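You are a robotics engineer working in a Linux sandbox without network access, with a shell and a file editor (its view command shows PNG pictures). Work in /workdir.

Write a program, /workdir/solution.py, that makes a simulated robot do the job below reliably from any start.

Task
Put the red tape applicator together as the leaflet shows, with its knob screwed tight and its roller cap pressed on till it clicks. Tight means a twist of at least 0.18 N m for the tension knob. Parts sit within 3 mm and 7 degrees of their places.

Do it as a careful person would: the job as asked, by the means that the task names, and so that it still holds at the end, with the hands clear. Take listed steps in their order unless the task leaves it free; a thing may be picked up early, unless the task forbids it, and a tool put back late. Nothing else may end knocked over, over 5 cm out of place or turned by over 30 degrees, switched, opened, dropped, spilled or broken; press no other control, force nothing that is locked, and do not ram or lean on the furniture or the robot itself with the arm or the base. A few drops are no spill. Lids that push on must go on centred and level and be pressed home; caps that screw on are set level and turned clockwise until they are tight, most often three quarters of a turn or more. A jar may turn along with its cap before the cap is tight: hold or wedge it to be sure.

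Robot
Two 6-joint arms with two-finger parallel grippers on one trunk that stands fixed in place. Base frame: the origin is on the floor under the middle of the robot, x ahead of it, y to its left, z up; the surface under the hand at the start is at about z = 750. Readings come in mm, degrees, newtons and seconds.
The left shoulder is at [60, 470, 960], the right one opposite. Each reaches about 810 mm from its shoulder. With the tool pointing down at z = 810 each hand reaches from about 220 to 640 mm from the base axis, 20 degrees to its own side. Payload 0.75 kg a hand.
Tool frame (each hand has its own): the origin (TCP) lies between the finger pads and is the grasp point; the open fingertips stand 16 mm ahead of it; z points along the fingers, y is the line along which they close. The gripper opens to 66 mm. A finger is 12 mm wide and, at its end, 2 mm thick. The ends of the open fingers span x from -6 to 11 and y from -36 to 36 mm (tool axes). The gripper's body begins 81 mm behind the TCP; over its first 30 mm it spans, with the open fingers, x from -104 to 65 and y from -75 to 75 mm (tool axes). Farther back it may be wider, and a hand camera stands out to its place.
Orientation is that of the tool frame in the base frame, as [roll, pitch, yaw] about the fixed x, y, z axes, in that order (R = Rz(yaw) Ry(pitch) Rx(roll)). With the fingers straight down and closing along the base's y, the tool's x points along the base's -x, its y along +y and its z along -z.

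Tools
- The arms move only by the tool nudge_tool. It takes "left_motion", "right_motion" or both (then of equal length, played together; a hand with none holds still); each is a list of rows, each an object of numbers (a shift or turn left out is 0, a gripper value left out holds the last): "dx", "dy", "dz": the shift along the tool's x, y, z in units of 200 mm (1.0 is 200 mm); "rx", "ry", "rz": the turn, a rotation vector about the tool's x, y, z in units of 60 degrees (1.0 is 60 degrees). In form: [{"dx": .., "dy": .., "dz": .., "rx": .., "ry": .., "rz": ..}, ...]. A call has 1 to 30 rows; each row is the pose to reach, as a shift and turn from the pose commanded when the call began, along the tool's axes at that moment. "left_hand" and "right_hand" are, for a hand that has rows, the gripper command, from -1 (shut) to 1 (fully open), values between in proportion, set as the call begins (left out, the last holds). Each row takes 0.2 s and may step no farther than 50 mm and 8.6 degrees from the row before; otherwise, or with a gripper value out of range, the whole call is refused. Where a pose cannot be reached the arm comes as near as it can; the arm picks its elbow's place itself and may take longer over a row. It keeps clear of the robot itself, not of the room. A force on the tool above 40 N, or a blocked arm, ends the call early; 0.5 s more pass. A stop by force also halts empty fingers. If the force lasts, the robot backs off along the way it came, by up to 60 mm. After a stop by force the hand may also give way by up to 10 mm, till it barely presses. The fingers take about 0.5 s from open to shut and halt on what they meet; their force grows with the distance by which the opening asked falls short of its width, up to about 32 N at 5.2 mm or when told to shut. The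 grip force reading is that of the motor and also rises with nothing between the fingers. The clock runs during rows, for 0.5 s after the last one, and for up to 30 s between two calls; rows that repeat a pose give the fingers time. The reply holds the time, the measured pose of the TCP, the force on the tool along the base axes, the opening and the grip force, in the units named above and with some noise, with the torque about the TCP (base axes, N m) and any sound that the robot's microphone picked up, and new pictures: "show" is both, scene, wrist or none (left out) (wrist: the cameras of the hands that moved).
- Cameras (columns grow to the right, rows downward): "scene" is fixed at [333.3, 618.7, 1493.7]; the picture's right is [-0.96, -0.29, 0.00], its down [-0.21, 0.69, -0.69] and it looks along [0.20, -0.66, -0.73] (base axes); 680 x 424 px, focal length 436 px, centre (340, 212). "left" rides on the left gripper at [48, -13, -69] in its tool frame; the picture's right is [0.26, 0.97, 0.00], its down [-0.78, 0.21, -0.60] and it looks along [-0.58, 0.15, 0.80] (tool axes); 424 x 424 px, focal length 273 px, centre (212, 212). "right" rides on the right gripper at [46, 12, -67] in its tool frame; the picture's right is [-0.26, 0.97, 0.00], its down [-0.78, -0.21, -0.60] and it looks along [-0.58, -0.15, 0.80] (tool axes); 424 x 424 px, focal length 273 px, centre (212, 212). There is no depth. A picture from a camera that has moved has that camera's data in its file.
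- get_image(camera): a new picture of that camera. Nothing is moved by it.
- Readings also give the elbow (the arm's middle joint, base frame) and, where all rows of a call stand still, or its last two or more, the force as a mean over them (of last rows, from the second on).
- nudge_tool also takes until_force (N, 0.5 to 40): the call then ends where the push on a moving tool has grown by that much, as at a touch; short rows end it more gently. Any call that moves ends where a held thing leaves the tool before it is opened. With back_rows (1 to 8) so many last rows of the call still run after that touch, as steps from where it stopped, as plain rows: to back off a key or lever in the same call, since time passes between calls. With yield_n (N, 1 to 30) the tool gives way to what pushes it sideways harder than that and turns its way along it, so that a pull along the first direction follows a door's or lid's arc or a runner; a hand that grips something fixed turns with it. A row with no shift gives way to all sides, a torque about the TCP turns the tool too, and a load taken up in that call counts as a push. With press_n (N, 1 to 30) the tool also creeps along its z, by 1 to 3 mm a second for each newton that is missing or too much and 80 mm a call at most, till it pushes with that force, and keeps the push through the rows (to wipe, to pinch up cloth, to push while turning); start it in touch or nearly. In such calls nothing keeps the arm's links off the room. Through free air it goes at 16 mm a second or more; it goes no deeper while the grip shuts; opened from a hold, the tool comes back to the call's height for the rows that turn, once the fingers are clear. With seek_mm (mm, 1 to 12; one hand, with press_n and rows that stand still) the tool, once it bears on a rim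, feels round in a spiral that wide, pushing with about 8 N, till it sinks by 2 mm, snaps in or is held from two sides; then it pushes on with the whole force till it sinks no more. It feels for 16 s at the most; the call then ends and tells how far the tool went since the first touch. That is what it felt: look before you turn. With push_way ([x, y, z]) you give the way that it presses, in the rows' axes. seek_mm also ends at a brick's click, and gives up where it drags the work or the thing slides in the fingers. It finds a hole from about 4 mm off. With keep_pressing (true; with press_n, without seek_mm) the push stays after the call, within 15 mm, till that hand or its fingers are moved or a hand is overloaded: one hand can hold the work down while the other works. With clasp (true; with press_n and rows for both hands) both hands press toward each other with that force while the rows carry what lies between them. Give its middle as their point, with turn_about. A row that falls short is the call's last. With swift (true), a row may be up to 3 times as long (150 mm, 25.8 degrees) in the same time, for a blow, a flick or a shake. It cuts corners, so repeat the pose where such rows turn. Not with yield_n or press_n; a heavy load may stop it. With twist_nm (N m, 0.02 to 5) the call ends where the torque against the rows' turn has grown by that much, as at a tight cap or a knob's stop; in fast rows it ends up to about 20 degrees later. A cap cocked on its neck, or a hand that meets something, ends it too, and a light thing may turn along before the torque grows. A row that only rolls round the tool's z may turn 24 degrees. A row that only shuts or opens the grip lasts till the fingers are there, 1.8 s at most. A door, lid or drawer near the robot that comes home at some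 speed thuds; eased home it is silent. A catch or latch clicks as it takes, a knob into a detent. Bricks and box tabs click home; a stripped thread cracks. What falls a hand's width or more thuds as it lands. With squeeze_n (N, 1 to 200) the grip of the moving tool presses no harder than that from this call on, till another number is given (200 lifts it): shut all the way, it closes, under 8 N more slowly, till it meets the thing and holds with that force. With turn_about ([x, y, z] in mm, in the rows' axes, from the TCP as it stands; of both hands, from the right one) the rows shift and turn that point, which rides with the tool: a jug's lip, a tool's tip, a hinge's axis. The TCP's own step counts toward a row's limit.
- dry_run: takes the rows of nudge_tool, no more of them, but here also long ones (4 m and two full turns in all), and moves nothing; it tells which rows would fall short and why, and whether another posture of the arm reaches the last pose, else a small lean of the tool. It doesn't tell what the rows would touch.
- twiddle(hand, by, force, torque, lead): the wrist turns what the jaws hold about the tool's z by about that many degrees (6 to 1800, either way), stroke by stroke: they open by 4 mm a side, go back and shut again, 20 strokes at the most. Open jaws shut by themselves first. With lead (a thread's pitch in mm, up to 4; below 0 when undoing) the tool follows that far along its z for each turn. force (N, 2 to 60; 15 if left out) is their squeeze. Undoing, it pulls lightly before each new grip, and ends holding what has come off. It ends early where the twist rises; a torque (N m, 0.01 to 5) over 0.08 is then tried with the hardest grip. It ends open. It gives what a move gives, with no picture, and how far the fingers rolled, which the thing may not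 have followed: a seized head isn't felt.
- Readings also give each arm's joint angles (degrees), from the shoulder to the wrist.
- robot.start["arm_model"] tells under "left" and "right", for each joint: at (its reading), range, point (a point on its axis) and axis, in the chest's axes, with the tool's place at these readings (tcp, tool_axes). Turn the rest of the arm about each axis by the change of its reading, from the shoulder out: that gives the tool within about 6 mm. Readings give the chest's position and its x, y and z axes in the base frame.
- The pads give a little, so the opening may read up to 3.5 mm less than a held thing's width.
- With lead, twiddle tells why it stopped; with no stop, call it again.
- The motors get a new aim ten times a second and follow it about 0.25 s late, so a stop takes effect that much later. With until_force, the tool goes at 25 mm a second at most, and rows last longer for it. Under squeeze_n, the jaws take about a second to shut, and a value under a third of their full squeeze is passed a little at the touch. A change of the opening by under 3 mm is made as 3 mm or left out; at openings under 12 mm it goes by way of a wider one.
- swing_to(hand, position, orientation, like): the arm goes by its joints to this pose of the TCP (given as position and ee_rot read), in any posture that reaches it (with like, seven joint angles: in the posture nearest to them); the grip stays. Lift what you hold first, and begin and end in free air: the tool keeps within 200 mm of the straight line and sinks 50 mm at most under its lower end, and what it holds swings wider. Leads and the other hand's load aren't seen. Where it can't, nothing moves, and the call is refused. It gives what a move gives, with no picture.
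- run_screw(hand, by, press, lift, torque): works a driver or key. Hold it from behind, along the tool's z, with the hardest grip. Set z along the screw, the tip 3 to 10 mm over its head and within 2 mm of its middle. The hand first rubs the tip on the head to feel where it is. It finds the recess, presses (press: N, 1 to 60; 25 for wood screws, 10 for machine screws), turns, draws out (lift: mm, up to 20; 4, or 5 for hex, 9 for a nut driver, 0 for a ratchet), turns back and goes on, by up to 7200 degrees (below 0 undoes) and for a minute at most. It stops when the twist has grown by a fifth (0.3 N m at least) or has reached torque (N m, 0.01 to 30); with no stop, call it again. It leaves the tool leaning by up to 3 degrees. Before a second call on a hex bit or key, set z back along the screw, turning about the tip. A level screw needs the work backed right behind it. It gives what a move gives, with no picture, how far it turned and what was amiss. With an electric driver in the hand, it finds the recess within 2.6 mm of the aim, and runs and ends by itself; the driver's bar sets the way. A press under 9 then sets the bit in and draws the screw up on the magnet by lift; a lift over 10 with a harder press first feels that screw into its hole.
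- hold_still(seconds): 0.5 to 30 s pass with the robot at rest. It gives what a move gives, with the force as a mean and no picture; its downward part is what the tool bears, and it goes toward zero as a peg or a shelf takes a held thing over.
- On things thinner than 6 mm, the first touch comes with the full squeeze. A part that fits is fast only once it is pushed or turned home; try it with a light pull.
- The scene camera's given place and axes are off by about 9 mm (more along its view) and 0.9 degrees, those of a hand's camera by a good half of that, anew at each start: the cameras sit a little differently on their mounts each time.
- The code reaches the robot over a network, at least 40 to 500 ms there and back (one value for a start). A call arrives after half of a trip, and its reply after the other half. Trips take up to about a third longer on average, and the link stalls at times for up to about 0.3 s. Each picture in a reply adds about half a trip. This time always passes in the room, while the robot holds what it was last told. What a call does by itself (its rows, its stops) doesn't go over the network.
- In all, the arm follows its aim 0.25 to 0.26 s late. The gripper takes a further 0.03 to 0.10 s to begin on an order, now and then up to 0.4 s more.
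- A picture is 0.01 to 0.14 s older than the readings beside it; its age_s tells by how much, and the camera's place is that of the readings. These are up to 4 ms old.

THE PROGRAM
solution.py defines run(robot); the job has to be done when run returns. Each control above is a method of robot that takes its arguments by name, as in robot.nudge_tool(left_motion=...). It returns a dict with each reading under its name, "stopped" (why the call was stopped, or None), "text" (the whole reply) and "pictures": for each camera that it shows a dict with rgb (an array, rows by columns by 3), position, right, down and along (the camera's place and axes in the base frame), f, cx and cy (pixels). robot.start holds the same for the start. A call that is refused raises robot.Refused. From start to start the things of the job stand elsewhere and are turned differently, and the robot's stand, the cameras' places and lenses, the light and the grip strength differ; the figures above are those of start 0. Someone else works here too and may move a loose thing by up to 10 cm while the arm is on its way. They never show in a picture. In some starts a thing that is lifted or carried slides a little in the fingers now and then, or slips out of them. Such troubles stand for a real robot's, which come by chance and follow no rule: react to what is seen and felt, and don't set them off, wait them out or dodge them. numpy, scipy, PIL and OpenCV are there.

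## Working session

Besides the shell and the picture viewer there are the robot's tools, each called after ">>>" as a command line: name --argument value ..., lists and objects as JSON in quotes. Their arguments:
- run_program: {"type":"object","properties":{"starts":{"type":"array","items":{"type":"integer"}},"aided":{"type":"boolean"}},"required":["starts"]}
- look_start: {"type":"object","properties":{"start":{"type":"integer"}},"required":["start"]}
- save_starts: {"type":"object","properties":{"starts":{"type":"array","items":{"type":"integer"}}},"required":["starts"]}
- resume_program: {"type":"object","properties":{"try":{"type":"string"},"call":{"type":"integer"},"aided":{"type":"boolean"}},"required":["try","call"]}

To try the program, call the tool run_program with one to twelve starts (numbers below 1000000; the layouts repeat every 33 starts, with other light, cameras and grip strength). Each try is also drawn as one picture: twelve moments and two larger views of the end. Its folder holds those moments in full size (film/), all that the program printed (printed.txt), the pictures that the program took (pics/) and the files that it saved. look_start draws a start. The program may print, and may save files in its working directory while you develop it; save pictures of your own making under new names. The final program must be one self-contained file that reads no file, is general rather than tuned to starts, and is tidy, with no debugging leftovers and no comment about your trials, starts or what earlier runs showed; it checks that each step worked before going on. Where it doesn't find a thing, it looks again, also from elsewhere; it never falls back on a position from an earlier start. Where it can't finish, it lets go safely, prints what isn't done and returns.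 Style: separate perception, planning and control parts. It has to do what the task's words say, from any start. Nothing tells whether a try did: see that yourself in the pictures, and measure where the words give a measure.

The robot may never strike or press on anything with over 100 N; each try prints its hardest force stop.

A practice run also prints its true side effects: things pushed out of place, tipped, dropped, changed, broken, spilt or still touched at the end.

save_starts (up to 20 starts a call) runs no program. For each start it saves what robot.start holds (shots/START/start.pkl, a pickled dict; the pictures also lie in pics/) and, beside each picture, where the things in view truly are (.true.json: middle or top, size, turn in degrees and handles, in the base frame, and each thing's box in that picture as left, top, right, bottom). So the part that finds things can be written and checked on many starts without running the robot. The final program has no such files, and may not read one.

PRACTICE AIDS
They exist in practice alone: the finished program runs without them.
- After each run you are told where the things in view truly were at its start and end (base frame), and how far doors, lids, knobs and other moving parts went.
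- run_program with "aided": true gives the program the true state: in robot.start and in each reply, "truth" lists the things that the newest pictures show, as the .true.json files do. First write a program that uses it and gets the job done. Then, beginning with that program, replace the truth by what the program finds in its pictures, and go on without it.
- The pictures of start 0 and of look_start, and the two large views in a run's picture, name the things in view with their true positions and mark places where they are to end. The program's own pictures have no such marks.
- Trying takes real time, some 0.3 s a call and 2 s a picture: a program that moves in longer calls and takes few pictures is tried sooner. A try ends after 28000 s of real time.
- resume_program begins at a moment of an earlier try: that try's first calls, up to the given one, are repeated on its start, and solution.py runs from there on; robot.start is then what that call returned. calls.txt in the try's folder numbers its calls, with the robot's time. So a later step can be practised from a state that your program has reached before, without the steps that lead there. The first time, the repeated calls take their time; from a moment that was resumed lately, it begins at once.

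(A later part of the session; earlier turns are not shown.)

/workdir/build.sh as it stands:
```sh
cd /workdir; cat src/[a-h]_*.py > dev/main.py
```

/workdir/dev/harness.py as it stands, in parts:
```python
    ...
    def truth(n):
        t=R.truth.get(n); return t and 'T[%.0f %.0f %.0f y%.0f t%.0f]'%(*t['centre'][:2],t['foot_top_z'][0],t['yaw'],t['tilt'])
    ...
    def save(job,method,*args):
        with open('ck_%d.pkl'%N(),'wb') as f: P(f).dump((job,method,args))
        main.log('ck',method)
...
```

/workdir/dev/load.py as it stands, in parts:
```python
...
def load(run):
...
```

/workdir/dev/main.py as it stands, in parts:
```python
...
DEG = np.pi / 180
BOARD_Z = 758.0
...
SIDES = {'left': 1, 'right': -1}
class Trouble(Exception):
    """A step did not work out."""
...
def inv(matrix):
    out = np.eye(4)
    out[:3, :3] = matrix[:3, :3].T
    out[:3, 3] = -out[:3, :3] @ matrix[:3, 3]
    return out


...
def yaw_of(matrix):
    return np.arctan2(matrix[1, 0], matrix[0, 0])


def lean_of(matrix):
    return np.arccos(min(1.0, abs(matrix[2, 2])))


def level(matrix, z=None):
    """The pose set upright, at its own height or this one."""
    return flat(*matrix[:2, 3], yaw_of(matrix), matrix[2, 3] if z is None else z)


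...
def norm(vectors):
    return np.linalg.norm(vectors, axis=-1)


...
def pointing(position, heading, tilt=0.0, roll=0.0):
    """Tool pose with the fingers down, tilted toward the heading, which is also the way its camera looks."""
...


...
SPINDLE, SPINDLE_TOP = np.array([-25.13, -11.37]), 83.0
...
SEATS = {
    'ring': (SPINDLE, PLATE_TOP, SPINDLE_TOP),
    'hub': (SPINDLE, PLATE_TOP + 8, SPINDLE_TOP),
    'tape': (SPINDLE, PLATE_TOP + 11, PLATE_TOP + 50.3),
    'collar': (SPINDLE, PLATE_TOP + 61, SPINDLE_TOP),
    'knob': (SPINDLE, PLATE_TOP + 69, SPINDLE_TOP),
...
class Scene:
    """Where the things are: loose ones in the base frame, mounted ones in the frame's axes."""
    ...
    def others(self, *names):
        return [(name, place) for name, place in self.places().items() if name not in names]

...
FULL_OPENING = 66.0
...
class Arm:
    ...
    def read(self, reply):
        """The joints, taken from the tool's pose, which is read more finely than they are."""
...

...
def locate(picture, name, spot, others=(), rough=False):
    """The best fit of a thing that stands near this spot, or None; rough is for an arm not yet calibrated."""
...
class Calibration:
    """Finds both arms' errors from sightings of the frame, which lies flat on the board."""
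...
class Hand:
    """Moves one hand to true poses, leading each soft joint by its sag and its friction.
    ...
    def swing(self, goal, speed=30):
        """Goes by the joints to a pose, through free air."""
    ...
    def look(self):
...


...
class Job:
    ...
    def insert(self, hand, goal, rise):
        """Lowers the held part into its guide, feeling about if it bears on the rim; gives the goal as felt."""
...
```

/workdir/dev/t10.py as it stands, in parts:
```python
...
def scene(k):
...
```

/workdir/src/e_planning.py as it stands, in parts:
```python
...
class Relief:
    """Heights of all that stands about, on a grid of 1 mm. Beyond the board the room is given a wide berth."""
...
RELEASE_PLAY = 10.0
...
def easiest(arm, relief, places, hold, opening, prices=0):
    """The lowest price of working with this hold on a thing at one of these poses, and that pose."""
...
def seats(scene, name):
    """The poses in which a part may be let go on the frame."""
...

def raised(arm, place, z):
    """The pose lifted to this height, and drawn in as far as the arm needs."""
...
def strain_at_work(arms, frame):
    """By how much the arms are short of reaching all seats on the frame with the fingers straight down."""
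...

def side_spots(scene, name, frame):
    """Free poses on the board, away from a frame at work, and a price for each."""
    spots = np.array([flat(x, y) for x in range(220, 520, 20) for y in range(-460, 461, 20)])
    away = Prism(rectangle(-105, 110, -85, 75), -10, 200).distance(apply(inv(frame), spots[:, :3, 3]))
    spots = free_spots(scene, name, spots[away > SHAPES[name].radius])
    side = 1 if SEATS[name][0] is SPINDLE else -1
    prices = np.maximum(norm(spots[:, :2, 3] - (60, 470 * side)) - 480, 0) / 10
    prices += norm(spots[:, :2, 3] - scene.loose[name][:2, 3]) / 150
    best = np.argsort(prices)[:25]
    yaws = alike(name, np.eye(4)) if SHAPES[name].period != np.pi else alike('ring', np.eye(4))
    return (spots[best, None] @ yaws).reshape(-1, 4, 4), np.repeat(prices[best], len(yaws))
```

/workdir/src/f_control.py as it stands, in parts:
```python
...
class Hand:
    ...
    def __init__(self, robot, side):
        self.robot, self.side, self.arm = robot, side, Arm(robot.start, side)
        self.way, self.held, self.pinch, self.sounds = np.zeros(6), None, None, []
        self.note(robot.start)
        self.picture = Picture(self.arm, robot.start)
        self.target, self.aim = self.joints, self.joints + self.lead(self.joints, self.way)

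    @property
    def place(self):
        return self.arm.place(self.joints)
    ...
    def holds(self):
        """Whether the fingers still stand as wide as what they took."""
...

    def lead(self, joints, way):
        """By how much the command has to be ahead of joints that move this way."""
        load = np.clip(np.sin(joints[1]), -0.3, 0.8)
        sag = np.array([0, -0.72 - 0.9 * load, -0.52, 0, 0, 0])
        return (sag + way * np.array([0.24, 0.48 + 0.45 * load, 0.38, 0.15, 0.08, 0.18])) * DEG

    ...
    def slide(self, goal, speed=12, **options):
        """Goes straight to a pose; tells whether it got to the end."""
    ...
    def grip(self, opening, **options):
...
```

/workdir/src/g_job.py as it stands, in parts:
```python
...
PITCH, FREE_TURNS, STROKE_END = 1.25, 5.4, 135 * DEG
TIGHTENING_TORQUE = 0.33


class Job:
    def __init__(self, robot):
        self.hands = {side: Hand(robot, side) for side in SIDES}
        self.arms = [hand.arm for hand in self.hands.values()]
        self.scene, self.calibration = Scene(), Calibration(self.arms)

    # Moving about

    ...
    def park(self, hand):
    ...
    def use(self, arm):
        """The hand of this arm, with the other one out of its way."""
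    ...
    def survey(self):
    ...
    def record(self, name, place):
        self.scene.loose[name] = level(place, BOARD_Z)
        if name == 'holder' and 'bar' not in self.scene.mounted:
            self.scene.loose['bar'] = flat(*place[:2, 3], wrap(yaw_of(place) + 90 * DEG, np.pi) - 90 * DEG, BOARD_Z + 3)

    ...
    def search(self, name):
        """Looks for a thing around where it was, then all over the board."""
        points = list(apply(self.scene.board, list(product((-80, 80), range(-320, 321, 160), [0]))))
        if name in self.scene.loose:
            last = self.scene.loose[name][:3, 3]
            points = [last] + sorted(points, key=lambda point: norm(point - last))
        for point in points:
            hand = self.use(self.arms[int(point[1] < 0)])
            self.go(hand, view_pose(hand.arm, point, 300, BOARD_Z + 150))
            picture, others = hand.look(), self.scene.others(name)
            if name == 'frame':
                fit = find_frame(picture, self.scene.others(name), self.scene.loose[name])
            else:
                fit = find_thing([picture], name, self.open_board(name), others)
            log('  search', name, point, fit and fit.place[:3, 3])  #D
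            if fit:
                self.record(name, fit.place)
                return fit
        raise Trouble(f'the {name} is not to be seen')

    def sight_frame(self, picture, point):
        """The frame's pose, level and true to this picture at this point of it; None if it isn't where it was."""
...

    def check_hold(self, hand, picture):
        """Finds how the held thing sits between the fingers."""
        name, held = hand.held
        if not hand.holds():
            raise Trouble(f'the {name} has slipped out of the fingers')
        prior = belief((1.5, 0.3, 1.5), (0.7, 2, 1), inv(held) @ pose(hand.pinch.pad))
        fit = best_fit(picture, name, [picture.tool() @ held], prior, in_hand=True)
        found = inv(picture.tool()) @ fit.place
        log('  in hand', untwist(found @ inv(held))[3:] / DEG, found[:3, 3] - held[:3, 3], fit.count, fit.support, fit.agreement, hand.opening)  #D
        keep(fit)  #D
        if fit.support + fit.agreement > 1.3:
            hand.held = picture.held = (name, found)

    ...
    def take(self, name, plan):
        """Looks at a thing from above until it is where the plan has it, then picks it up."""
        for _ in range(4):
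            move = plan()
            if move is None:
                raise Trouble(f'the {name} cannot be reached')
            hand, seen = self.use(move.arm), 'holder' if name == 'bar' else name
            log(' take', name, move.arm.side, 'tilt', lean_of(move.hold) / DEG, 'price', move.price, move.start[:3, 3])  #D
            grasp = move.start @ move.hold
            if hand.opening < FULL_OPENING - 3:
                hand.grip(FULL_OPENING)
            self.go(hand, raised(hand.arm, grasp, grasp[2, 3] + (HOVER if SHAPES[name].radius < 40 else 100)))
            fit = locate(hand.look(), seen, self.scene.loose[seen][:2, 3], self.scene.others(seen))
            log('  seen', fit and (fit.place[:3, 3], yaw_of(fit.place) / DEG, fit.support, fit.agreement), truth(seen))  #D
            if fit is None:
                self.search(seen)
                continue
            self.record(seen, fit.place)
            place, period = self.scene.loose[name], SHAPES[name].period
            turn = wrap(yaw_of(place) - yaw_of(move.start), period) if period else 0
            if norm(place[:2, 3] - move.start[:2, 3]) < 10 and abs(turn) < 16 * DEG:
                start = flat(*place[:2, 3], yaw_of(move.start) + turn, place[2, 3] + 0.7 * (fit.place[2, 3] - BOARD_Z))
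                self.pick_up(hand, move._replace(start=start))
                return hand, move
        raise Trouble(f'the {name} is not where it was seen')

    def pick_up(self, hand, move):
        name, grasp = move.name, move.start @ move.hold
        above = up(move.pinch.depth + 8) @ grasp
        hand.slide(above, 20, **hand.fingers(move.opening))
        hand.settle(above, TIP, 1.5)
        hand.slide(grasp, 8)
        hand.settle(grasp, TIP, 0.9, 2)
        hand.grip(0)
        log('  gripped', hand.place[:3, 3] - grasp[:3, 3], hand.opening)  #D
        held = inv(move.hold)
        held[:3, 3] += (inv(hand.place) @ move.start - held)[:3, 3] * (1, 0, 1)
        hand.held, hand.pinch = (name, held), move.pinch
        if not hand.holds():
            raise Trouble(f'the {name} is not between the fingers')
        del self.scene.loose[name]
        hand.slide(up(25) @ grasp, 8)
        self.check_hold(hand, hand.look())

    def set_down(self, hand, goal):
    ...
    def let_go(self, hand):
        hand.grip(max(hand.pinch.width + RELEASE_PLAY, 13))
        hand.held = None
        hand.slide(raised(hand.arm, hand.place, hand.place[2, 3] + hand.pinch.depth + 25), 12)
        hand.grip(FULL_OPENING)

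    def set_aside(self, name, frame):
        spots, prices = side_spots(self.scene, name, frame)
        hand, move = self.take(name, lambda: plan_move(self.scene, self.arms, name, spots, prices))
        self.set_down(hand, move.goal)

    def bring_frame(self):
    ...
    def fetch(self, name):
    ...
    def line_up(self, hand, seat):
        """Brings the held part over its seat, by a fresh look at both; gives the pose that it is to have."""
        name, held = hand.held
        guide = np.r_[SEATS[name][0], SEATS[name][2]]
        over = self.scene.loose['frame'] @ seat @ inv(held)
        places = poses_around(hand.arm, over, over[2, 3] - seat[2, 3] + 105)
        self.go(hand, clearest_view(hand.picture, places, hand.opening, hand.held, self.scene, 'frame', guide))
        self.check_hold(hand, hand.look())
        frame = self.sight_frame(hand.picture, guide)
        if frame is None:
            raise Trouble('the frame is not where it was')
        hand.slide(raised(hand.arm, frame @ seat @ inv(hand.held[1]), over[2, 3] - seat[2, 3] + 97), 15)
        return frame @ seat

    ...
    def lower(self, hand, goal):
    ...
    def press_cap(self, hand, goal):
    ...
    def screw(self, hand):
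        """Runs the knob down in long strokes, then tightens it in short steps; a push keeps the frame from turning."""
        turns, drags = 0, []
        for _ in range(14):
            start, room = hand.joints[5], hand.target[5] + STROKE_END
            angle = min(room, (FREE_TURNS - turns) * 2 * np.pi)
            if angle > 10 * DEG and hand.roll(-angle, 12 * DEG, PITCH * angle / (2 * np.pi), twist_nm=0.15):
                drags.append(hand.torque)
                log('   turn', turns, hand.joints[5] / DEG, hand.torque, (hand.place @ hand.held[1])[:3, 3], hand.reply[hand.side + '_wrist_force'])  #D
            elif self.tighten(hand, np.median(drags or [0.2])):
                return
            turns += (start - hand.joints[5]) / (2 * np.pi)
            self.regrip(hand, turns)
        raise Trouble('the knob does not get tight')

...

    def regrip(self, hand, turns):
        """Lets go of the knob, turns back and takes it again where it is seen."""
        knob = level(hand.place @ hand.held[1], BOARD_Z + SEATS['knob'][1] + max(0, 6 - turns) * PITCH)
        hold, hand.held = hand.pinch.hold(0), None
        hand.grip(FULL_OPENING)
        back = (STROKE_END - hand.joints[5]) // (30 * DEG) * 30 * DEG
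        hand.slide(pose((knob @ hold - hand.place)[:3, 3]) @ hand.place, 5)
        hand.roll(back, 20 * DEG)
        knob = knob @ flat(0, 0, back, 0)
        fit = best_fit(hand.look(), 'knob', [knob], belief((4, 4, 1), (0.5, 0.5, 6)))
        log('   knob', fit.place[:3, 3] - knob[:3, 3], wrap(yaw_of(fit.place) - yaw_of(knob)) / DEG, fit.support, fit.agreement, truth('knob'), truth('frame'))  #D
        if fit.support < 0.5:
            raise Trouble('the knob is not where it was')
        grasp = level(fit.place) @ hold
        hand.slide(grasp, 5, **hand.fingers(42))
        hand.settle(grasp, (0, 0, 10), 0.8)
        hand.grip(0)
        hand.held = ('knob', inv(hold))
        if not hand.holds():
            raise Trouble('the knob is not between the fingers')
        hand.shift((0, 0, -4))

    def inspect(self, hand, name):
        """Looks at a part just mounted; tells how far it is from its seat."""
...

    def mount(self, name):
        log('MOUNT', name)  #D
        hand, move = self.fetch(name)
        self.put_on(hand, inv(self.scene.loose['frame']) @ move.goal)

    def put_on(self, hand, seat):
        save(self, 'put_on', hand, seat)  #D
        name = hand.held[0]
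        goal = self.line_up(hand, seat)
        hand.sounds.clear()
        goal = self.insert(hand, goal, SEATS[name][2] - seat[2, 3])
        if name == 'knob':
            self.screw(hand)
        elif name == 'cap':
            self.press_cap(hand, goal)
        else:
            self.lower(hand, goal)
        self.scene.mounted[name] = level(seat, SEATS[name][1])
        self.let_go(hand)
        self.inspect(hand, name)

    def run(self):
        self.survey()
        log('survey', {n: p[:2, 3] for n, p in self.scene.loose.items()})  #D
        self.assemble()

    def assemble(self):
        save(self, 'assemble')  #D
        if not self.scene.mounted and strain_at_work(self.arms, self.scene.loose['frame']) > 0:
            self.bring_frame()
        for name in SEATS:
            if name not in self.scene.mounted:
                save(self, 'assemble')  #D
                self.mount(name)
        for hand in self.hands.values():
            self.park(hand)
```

View /workdir/v/m.png

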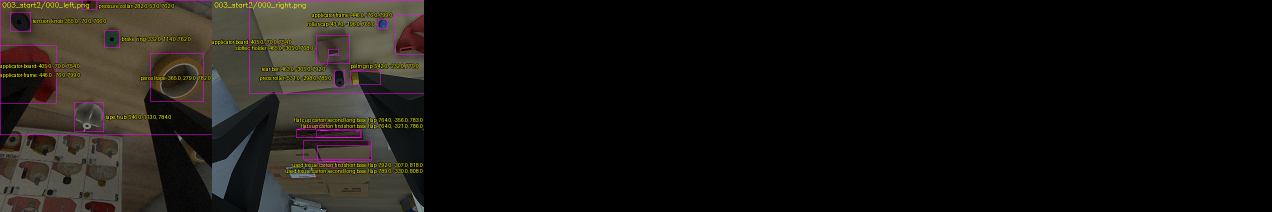

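```bash
cd /workdir && python3 - <<'E'
import json,glob
for k in (0,1,2,3,5):
    f=glob.glob(f'shots/{k}/pics/*scene.true.json')[0]
    d=json.load(open(f))
    d=d if isinstance(d,list) else d.get('things',d)
    for t in d:
        if 'leaf' in t['name'] or 'tear' in t['name'] or 'frame' in t['name'] or 'instr' in t['name']: print(k,t)
    print([t['name'] for t in d])
E
cat > solution.py <<'E'
import sys; sys.path.insert(0,'/workdir/dev')
from main import *
import main; main.log=lambda *a:None
def run(robot):
    h=Hand(robot,'left')
    for i,(p,hd,t) in enumerate((((560,200,960),-10,15),((600,180,930),-15,20),((620,150,900),-20,20),((620,220,900),-10,20),((620,150,960),-20,20))):
        try:
            h.swing(pointing(p,hd*DEG,t*DEG)); im=h.look().raw
            cv2.imwrite(f'leaf{i}.png',cv2.resize(im[::-1,::-1,::-1],None,fx=2.5,fy=2.5,interpolation=cv2.INTER_CUBIC))
        except Trouble as e: print(i,e)
E
```

```text
0 {'name': 'applicator frame', 'centre': [590.0, -32.0, 799.0], 'size': [170.0, 102.0, 83.0], 'yaw': 76.0, 'tilt': 0, 'foot_top_z': [758.0, 841.0], 'box': [302, 181, 356, 250]}
0 {'name': 'tear bar', 'centre': [563.0, -255.0, 792.0], 'size': [20.0, 3.0, 60.0], 'yaw': -90.0, 'tilt': 3, 'foot_top_z': [762.0, 822.0], 'box': [353, 138, 357, 156]}
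['applicator frame', 'brake ring', 'tape hub', 'parcel tape', 'pressure collar', 'press roller', 'tear bar', 'palm grip', 'tension knob', 'roller cap', 'applicator board', 'slotted holder']
1 {'name': 'applicator frame', 'centre': [482.0, 56.0, 799.0], 'size': [170.0, 102.0, 83.0], 'yaw': 64.0, 'tilt': 0, 'foot_top_z': [758.0, 841.0], 'box': [294, 135, 376, 223]}
1 {'name': 'tear bar', 'centre': [461.0, -174.0, 792.0], 'size': [20.0, 3.0, 60.0], 'yaw': -91.0, 'tilt': 3, 'foot_top_z': [762.0, 822.0]}
['applicator frame', 'brake ring', 'tape hub', 'parcel tape', 'pressure collar', 'press roller', 'tear bar', 'palm grip', 'tension knob', 'roller cap', 'applicator board', 'slotted holder']
2 {'name': 'applicator frame', 'centre': [446.0, -76.0, 799.0], 'size': [170.0, 102.0, 83.0], 'yaw': -90.0, 'tilt': 0, 'foot_top_z': [758.0, 841.0], 'box': [324, 147, 403, 207]}
2 {'name': 'tear bar', 'centre': [463.0, -305.0, 792.0], 'size': [20.0, 3.0, 60.0], 'yaw': -90.0, 'tilt': 3, 'foot_top_z': [762.0, 822.0], 'box': [465, 181, 481, 191]}
['applicator frame', 'brake ring', 'tape hub', 'parcel tape', 'pressure collar', 'press roller', 'tear bar', 'palm grip', 'tension knob', 'roller cap', 'slotted holder', 'applicator board', 'flat cup carton first short base flap', 'flat cup carton second long base flap', 'used tissue carton first short base flap', 'used tissue carton second long base flap']
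3 {'name': 'applicator frame', 'centre': [396.0, 24.0, 799.0], 'size': [170.0, 102.0, 83.0], 'yaw': -90.0, 'tilt': 0, 'foot_top_z': [758.0, 841.0], 'box': [293, 166, 357, 241]}
3 {'name': 'tear bar', 'centre': [413.0, -205.0, 792.0], 'size': [20.0, 3.0, 60.0], 'yaw': -90.0, 'tilt': 3, 'foot_top_z': [762.0, 822.0]}
3 {'name': 'applicator leaflet', 'centre': [686.0, 164.0, 883.0], 'size': [420.0, 193.0, 265.0], 'yaw': -100.0, 'tilt': 0, 'foot_top_z': [750.0, 1015.0], 'box': [0, 59, 254, 363]}
['applicator frame', 'brake ring', 'tape hub', 'parcel tape', 'pressure collar', 'press roller', 'tear bar', 'palm grip', 'tension knob', 'roller cap', 'slotted holder', 'applicator board', 'applicator leaflet', 'flat cup carton first short base flap', 'marker pen', 'used tissue carton first short base flap']
5 {'name': 'applicator frame', 'centre': [506.0, -49.0, 799.0], 'size': [170.0, 102.0, 83.0], 'yaw': 92.0, 'tilt': 0, 'foot_top_z': [758.0, 841.0], 'box': [369, 213, 451, 309]}
5 {'name': 'tear bar', 'centre': [463.0, -255.0, 792.0], 'size': [20.0, 3.0, 60.0], 'yaw': -90.0, 'tilt': 3, 'foot_top_z': [762.0, 822.0], 'box': [439, 348, 449, 376]}
['applicator frame', 'brake ring', 'tape hub', 'parcel tape', 'pressure collar', 'press roller', 'tear bar', 'palm grip', 'tension knob', 'roller cap', 'applicator board', 'slotted holder']
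```

>>> run_program --starts '[0]'

```text
start 0: the program ran to its end; ended at 16 s after 8 calls; force stops 0; side effects: none; picture: runs/017_start0/film.png
truly, at the start (base frame, mm): applicator frame middle [590.0, -32.0, 799.0], turned 76.0 degrees; brake ring middle [393.0, 70.0, 762.0], turned 36.0 degrees; tape hub middle [611.0, 203.0, 784.0], turned -32.0 degrees; parcel tape middle [393.0, 282.0, 782.0], turned 0.0 degrees; pressure collar middle [440.0, 15.0, 762.0], turned -73.0 degrees; press roller middle [423.0, -209.0, 785.0], turned -177.0 degrees; tear bar middle [563.0, -255.0, 792.0], turned -90.0 degrees; palm grip middle [610.0, -175.0, 779.0], turned -130.0 degrees; tension knob middle [485.0, 65.0, 766.0], turned 125.0 degrees; roller cap middle [567.0, -332.0, 765.0], turned 1.0 degrees; applicator board middle [505.0, -20.0, 754.0], turned -90.0 degrees; slotted holder middle [565.0, -255.0, 768.0], turned -90.0 degrees
truly, at the end (base frame, mm): applicator frame middle [590.0, -32.0, 799.0], turned 76.0 degrees; brake ring middle [393.0, 70.0, 762.0], turned 36.0 degrees; tape hub middle [611.0, 203.0, 784.0], turned -32.0 degrees; parcel tape middle [393.0, 282.0, 782.0], turned 0.0 degrees; pressure collar middle [440.0, 15.0, 762.0], turned -73.0 degrees; press roller middle [423.0, -209.0, 785.0], turned -177.0 degrees; tear bar middle [563.0, -255.0, 792.0], turned -90.0 degrees; palm grip middle [610.0, -175.0, 779.0], turned -130.0 degrees; tension knob middle [485.0, 65.0, 766.0], turned 125.0 degrees; roller cap middle [567.0, -332.0, 765.0], turned 1.0 degrees; applicator leaflet middle [855.0, 91.0, 883.0], turned -92.0 degrees; applicator board middle [505.0, -20.0, 754.0], turned -90.0 degrees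; slotted holder middle [565.0, -255.0, 768.0], turned -90.0 degrees
4 a pose is out of reach
```

View /workdir/runs/017_start0/leaf1.png

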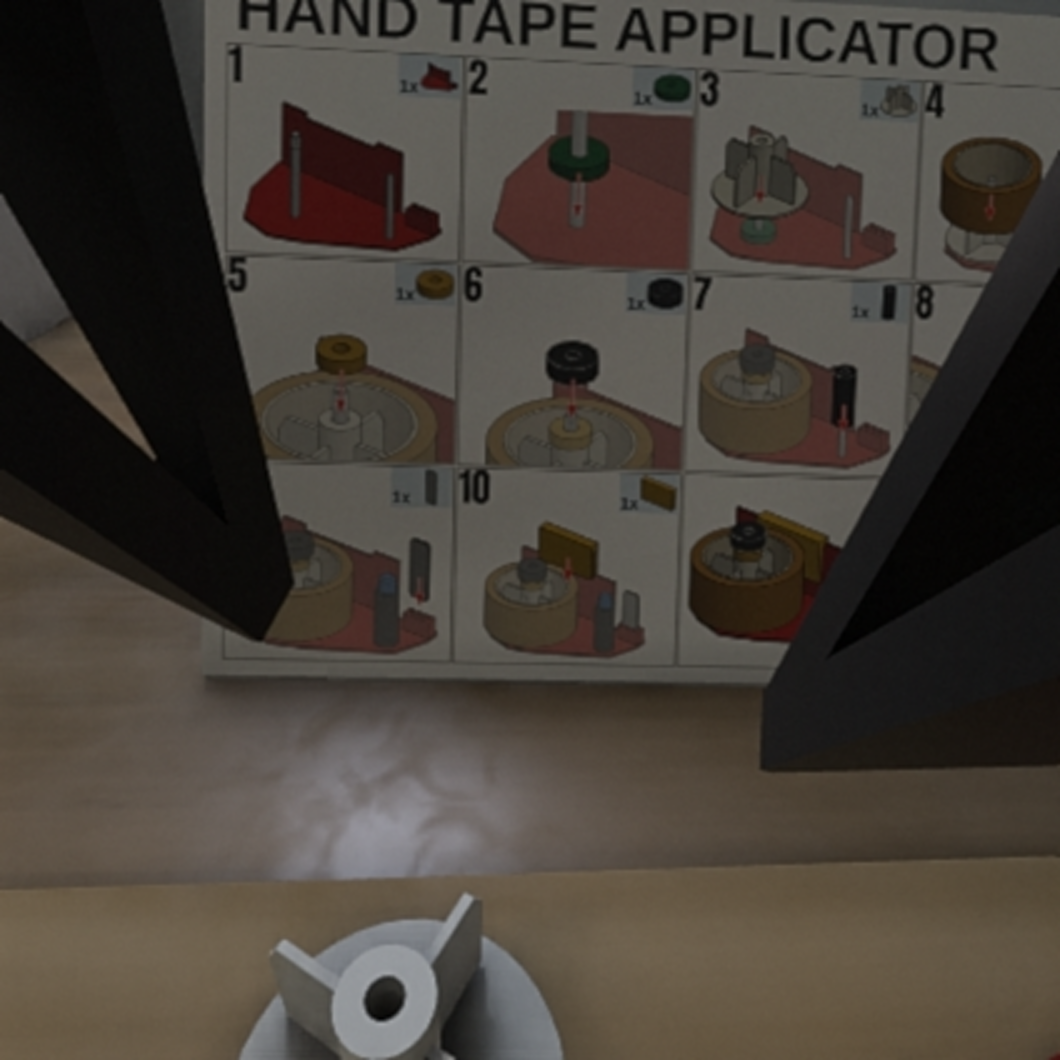

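View /workdir/runs/017_start0/leaf2.png

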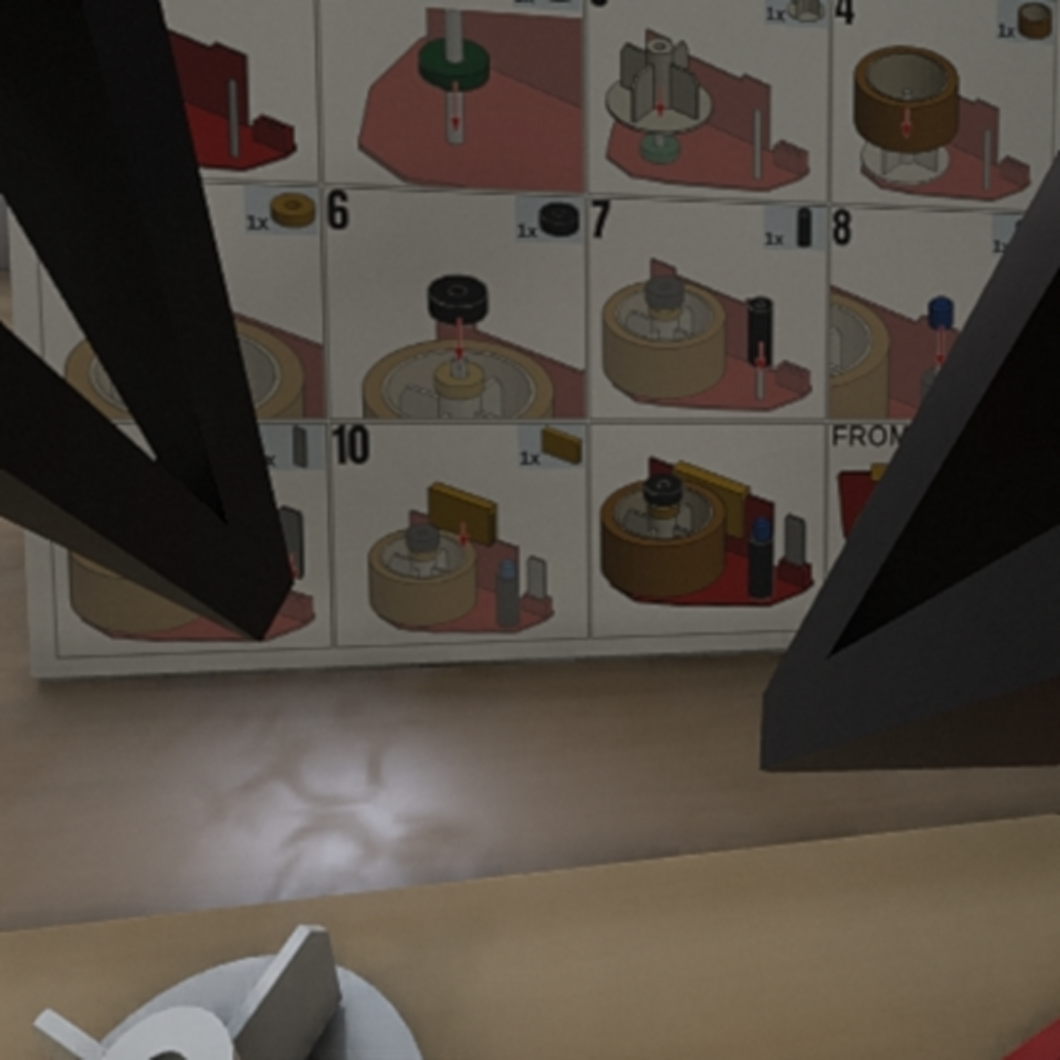

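```bash
cd /workdir && python3 - <<'E'
import re
p='src/g_job.py'; s=open(p).read()
def rep(a,b):
    global s
    assert s.count(a)==1,(s.count(a),a)
    s=s.replace(a,b)

rep('''        self.hands = {side: Hand(robot, side) for side in SIDES}
''','''        self.hands, self.setbacks = {side: Hand(robot, side) for side in SIDES}, (Trouble, robot.Refused)
''')
rep('''        self.scene, self.calibration = Scene(), Calibration(self.arms)
''','''        self.scene, self.calibration = Scene(), Calibration(self.arms)
        self.missing, self.knob_turns = {}, 0
''')
# search
rep('''        if name in self.scene.loose:
            last = self.scene.loose[name][:3, 3]
            points = [last] + sorted(points, key=lambda point: norm(point - last))
        for point in points:
            hand = self.use(self.arms[int(point[1] < 0)])
''','''        last = self.missing.get(name, self.scene.loose.get(name))
        if last is not None:
            points = sorted(points + [np.r_[last[:2, 3], BOARD_Z]], key=lambda point: norm(point - last[:3, 3]))
        for point in points:
            hand = self.use(self.arms[int(point[1] < 0)])
''')
rep('''        self.scene.loose[name] = level(place, BOARD_Z)
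''','''        self.scene.loose[name] = level(place, BOARD_Z)
        self.missing.pop(name, None)
''')
rep('''            fit = locate(hand.look(), seen, self.scene.loose[seen][:2, 3], self.scene.others(seen))
            log('  seen', fit and (fit.place[:3, 3], yaw_of(fit.place) / DEG, fit.support, fit.agreement), truth(seen))  #D
            if fit is None:
                self.search(seen)
                continue
            self.record(seen, fit.place)
''','''            found = self.sight(hand.look(), seen)
            if found is None:
                self.search(seen)
                continue
''')
rep('''place[2, 3] + 0.7 * (fit.place[2, 3] - BOARD_Z))''','''place[2, 3] + 0.7 * (found[2, 3] - BOARD_Z))''')
rep('''    def check_hold(self, hand, picture):''','''    def sight(self, picture, name):
        """The pose of a loose thing, true to this picture; None if it isn't near where it was."""
        if name == 'frame':
            return self.sight_frame(picture, (*SPINDLE, SPINDLE_TOP))
        fit = locate(picture, name, self.scene.loose[name][:2, 3], self.scene.others(name))
        log('  seen', fit and (fit.place[:3, 3], yaw_of(fit.place) / DEG, fit.support, fit.agreement), truth(name))  #D
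        if fit is None:
            return None
        self.record(name, fit.place)
        return fit.place

    def check_hold(self, hand, picture):''')
rep('''        if not hand.holds():
            raise Trouble(f'the {name} has slipped out of the fingers')
        prior''','''        prior''')
rep('''        hand.held, hand.pinch = (name, held), move.pinch
        if not hand.holds():
            raise Trouble(f'the {name} is not between the fingers')
        del self.scene.loose[name]
''','''        hand.held, hand.pinch = (name, held), move.pinch
        del self.scene.loose[name]
        hand.check_grip()
''')
rep('''        hand.grip(max(hand.pinch.width + RELEASE_PLAY, 13))
        hand.held = None
''','''        hand.held = None
        hand.grip(max(hand.pinch.width + RELEASE_PLAY, 13))
''')
rep('''        if not hand.holds():
            raise Trouble('the knob is not between the fingers')
''','''        hand.check_grip()
''')
rep('''        turns, drags = 0, []
''','''        drags = []
''')
rep("(FREE_TURNS - turns)","(FREE_TURNS - self.knob_turns)")
rep("log('   turn', turns,","log('   turn', self.knob_turns,")
rep('''            turns += (start - hand.joints[5]) / (2 * np.pi)
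            self.regrip(hand, turns)''','''            self.knob_turns += (start - hand.joints[5]) / (2 * np.pi)
            self.regrip(hand)''')
rep("def regrip(self, hand, turns):","def regrip(self, hand):")
rep("max(0, 6 - turns)","max(0, 6 - self.knob_turns)")
rep('''        if frame is None:
            raise Trouble('the frame is not where it was')
''','''        if frame is None:
            self.missing['frame'] = self.scene.loose['frame']
            raise Trouble('the frame is not where it was')
''')
i=s.index('    def mount(self, name):')
s=s[:i]+'''    def mount(self, name):
        """Puts one part on the frame, from whatever state an earlier attempt has left."""
        log('MOUNT', name)  #D
        for lost in list(self.missing):
            self.search(lost)
        for hand in self.hands.values():
            if hand.held and (hand.held[0] != name or self.seat_for(hand) is None):
                self.put_away(hand)
        if not any(hand.held for hand in self.hands.values()):
            if strain_at_work(self.arms, self.scene.loose['frame']) > (15 if self.scene.mounted else 0):
                self.bring_frame()
            self.fetch(name)
        self.put_on(next(hand for hand in self.hands.values() if hand.held))

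    def seat_for(self, hand):
        """The easiest of the held part's seats, in the frame's axes, or None."""
        name, held = hand.held
        places, hold = seats(self.scene, name), hand.pinch.hold(lean_of(held))
        _, seat = easiest(hand.arm, Relief(self.scene), places, hand.hold, hand.pinch.width + RELEASE_PLAY)
        return None if seat is None else inv(self.scene.loose['frame']) @ seat

    def put_on(self, hand):
        save(self, 'put_on', hand)  #D
        name, seat = hand.held[0], self.seat_for(self.use(hand.arm))
        if seat is None:
            raise Trouble(f'the seat of the {name} cannot be reached')
        goal = self.line_up(hand, seat)
        hand.sounds.clear()
        goal = self.insert(hand, goal, SEATS[name][2] - seat[2, 3])
        if name == 'knob':
            self.screw(hand)
        elif name == 'cap':
            self.press_cap(hand, goal)
        else:
            self.lower(hand, goal)
        self.scene.mounted[name] = level(seat, SEATS[name][1])
        self.let_go(hand)
        self.inspect(hand, name)

    # Recovering

    def put_away(self, hand):
        """Stands the held thing on a free spot of the board."""
        name, held = hand.held
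        spots, prices = side_spots(self.scene, name, self.scene.loose['frame'], hand.place[:2, 3])
        _, spot = easiest(hand.arm, Relief(self.scene), spots, hand.hold, hand.pinch.width + RELEASE_PLAY, prices)
        if spot is None:
            raise Trouble(f'there is no room for the {name}')
        self.set_down(self.use(hand.arm), spot)

    def withdraw(self, hand):
        """After a setback: notes what has left the fingers, and lifts the hand clear."""
        if hand.held and not hand.holds():
            self.missing[hand.held[0]] = hand.place @ hand.held[1]
            hand.held = None
        if hand.held is None and hand.opening < FULL_OPENING - 3:
            hand.grip(min(hand.opening + RELEASE_PLAY, FULL_OPENING))
        if hand.place[2, 3] < BOARD_Z + 150:
            hand.slide(raised(hand.arm, hand.place, BOARD_Z + 160), 10)

    def persist(self, step, *arguments):
        for attempt in range(ATTEMPTS):
            try:
                if attempt:
                    for hand in self.hands.values():
                        self.withdraw(hand)
                return step(*arguments)
            except self.setbacks as setback:
                print(f'Setback: {setback}.')
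                log('SETBACK', setback)  #D
        raise Trouble('too many setbacks')

    def run(self):
        self.survey()
        log('survey', {n: p[:2, 3] for n, p in self.scene.loose.items()})  #D
        self.assemble()

    def assemble(self):
        for name in SEATS:
            if name not in self.scene.mounted:
                save(self, 'assemble')  #D
                self.persist(self.mount, name)
        for hand in self.hands.values():
            self.park(hand)
'''
rep('''        places, hold = seats(self.scene, name), hand.pinch.hold(lean_of(held))
        _, seat = easiest(hand.arm, Relief(self.scene), places,''','''        _, seat = easiest(hand.arm, Relief(self.scene), seats(self.scene, name),''')
rep("hand.held, hand.pinch = (name, held), move.pinch","hand.held, hand.pinch, hand.hold = (name, held), move.pinch, move.hold")
rep("spots, prices = side_spots(self.scene, name, frame)","spots, prices = side_spots(self.scene, name, frame, self.scene.loose[name][:2, 3])")
rep("TIGHTENING_TORQUE = 0.33\n","TIGHTENING_TORQUE = 0.33\nATTEMPTS = 5\n")
open(p,'w').write(s)

p='src/e_planning.py'; s=open(p).read()
rep("def side_spots(scene, name, frame):","def side_spots(scene, name, frame, near):")
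rep("scene.loose[name][:2, 3]) / 150","near) / 150")
open(p,'w').write(s)

p='src/f_control.py'; s=open(p).read()
rep("self.way, self.held, self.pinch, self.sounds = np.zeros(6), None, None, []","self.way, self.held, self.pinch, self.hold, self.sounds = np.zeros(6), None, None, None, []")
rep('''    def lead(self, joints, way):''','''    def check_grip(self):
        if self.held and not self.holds():
            raise Trouble(f'the {self.held[0]} is not between the fingers')

    def lead(self, joints, way):''')
rep('''self.joints + self.lead(self.joints, self.way)

    def follow''','''self.joints + self.lead(self.joints, self.way)
        self.check_grip()

    def follow''')
open(p,'w').write(s)
E
sh build.sh && cp dev/harness.py solution.py && python3 -c "import sys; sys.path.insert(0,'dev'); import main"; cat > dev/o.sh <<'E'
#!/bin/sh
# usage: o.sh run [pattern to keep out]
for d in "$@"; do echo "== $d"; grep -v "settle\|ck \|gripped\|  cal" /workdir/runs/$d/out.txt | cut -c1-190; done
E
chmod +x dev/o.sh
```

```text
(no output)
```

>>> run_program --starts '[0,3]' --aided true

```text
start 0: the program ran to its end; ended at 1246 s after 542 calls; force stops 0; side effects: none; picture: runs/018_start0/film.png
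truly, at the start (base frame, mm): applicator frame middle [590.0, -32.0, 799.0], turned 76.0 degrees; brake ring middle [393.0, 70.0, 762.0], turned 36.0 degrees; tape hub middle [611.0, 203.0, 784.0], turned -32.0 degrees; parcel tape middle [393.0, 282.0, 782.0], turned 0.0 degrees; pressure collar middle [440.0, 15.0, 762.0], turned -73.0 degrees; press roller middle [423.0, -209.0, 785.0], turned -177.0 degrees; tear bar middle [563.0, -255.0, 792.0], turned -90.0 degrees; palm grip middle [610.0, -175.0, 779.0], turned -130.0 degrees; tension knob middle [485.0, 65.0, 766.0], turned 125.0 degrees; roller cap middle [567.0, -332.0, 765.0], turned 1.0 degrees; applicator board middle [505.0, -20.0, 754.0], turned -90.0 degrees; slotted holder middle [565.0, -255.0, 768.0], turned -90.0 degrees
truly, at the end (base frame, mm): applicator frame middle [378.0, -7.0, 799.0], turned -114.0 degrees; tape hub middle [379.0, 21.0, 795.0], turned -114.0 degrees; parcel tape middle [380.0, 21.0, 796.0], turned -34.0 degrees; pressure collar middle [379.0, 21.0, 826.0], turned -98.0 degrees; press roller middle [364.0, -63.0, 788.0], turned -161.0 degrees; tear bar middle [388.0, -89.0, 791.0], turned -115.0 degrees; palm grip middle [433.0, -7.0, 801.0], turned -114.0 degrees; tension knob middle [379.0, 21.0, 838.0], turned -168.0 degrees; roller cap middle [364.0, -63.0, 822.0], turned 38.0 degrees; slotted holder middle [566.0, -255.0, 768.0], turned -90.0 degrees
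truly, parts that move: flat cup carton first short base flap turns from 90 (shut) to 0 (open) degrees: 0.1 at the start, 0.1 to 0.1 on the way, 0.1 at the end; flat cup carton second long base flap turns from 90 (shut) to 0 (open) degrees: 0 at the start, 0 to 0 on the way, 0 at the end; used tissue carton first short base flap turns from 90 (shut) to 0 (open) degrees: -8.8 at the start, -8.8 to -8.8 on the way, -8.8 at the end; flat biscuit carton first short base flap turns from 90 (shut) to 0 (open) degrees: 0.1 at the start, 0.1 to 0.1 on the way, 0.1 at the end; flat sock carton first long base flap turns from 90 (shut) to 0 (open) degrees: 0 at the start, 0 to 0 on the way, 0 at the end; used tissue carton first long base flap turns from 90 (shut) to 0 (open) degrees: -9.8 at the start, -9.8 to -9.8 on the way, -9.8 at the end; flat biscuit carton first long base flap turns from 90 (shut) to 0 (open) degrees: 0 at the start, 0 to 0 on the way, 0 at the end; flat cup carton first long base flap turns from 90 (shut) to 0 (open) degrees: 0 at the start, 0 to 0 on the way, 0 at the end
Setback: the frame is not where it was seen.
Setback: the frame is not where it was seen.

start 3: the program ran to its end; ended at 1174 s after 496 calls; force stops 0; side effects: none; picture: runs/018_start3/film.png
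truly, at the start (base frame, mm): applicator frame middle [396.0, 24.0, 799.0], turned -90.0 degrees; brake ring middle [250.0, 228.0, 762.0], turned -56.0 degrees; tape hub middle [400.0, 200.0, 784.0], turned -90.0 degrees; parcel tape middle [343.0, 361.0, 782.0], turned 19.0 degrees; pressure collar middle [284.0, 77.0, 762.0], turned -34.0 degrees; press roller middle [358.0, -255.0, 785.0], turned 80.0 degrees; tear bar middle [413.0, -205.0, 792.0], turned -90.0 degrees; palm grip middle [250.0, -196.0, 779.0], turned 77.0 degrees; tension knob middle [513.0, 19.0, 766.0], turned 113.0 degrees; roller cap middle [303.0, -148.0, 765.0], turned -117.0 degrees; slotted holder middle [415.0, -205.0, 768.0], turned -90.0 degrees; applicator board middle [355.0, 30.0, 754.0], turned -90.0 degrees; applicator leaflet middle [686.0, 164.0, 883.0], turned -100.0 degrees; flat cup carton first short base flap middle [714.0, -221.0, 786.0], turned to 0.1 degrees (shut 90.0, open 0.0); marker pen middle [505.0, 525.0, 759.0], turned 7.0 degrees; used tissue carton first short base flap middle [742.0, -207.0, 818.0], turned to -8.8 degrees (shut 90.0, open 0.0)
truly, at the end (base frame, mm): applicator frame middle [375.0, -24.0, 799.0], turned -100.0 degrees; parcel tape middle [369.0, 3.0, 796.0], turned -22.0 degrees; press roller middle [358.0, -256.0, 785.0], turned 80.0 degrees; tear bar middle [414.0, -206.0, 792.0], turned -90.0 degrees; palm grip middle [250.0, -197.0, 779.0], turned 77.0 degrees; slotted holder middle [415.0, -206.0, 768.0], turned -90.0 degrees; marker pen middle [505.0, 525.0, 759.0], turned 7.0 degrees; applicator board middle [355.0, 29.0, 754.0], turned -90.0 degrees; new tape roll middle [505.0, 615.0, 774.0], turned -90.0 degrees; applicator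 leaflet middle [686.0, 164.0, 883.0], turned -100.0 degrees
truly, parts that move: flat cup carton first short base flap turns from 90 (shut) to 0 (open) degrees: 0.1 at the start, 0.1 to 0.1 on the way, 0.1 at the end; used tissue carton first short base flap turns from 90 (shut) to 0 (open) degrees: -8.8 at the start, -8.8 to -8.8 on the way, -8.8 at the end; flat sock carton first short base flap turns from 90 (shut) to 0 (open) degrees: 0 at the start, 0 to 0 on the way, 0 at the end; flat biscuit carton first short base flap turns from 90 (shut) to 0 (open) degrees: 0.1 at the start, 0.1 to 0.1 on the way, 0.1 at the end; used tissue carton second long base flap turns from 90 (shut) to 0 (open) degrees: -0 at the start, -0 to -0 on the way, -0 at the end; flat cup carton second long base flap turns from 90 (shut) to 0 (open) degrees: 0 at the start, 0 to 0 on the way, 0 at the end; used tissue carton first long base flap turns from 90 (shut) to 0 (open) degrees: -9.8 at the start, -9.8 to -9.8 on the way, -9.8 at the end; flat biscuit carton first long base flap turns from 90 (shut) to 0 (open) degrees: 0 at the start, 0 to 0 on the way, 0 at the end
Setback: the frame is not to be seen.
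Setback: the frame is not to be seen.
Setback: the frame is not to be seen.
Setback: the frame is not to be seen.
Setback: the frame is not to be seen.
```

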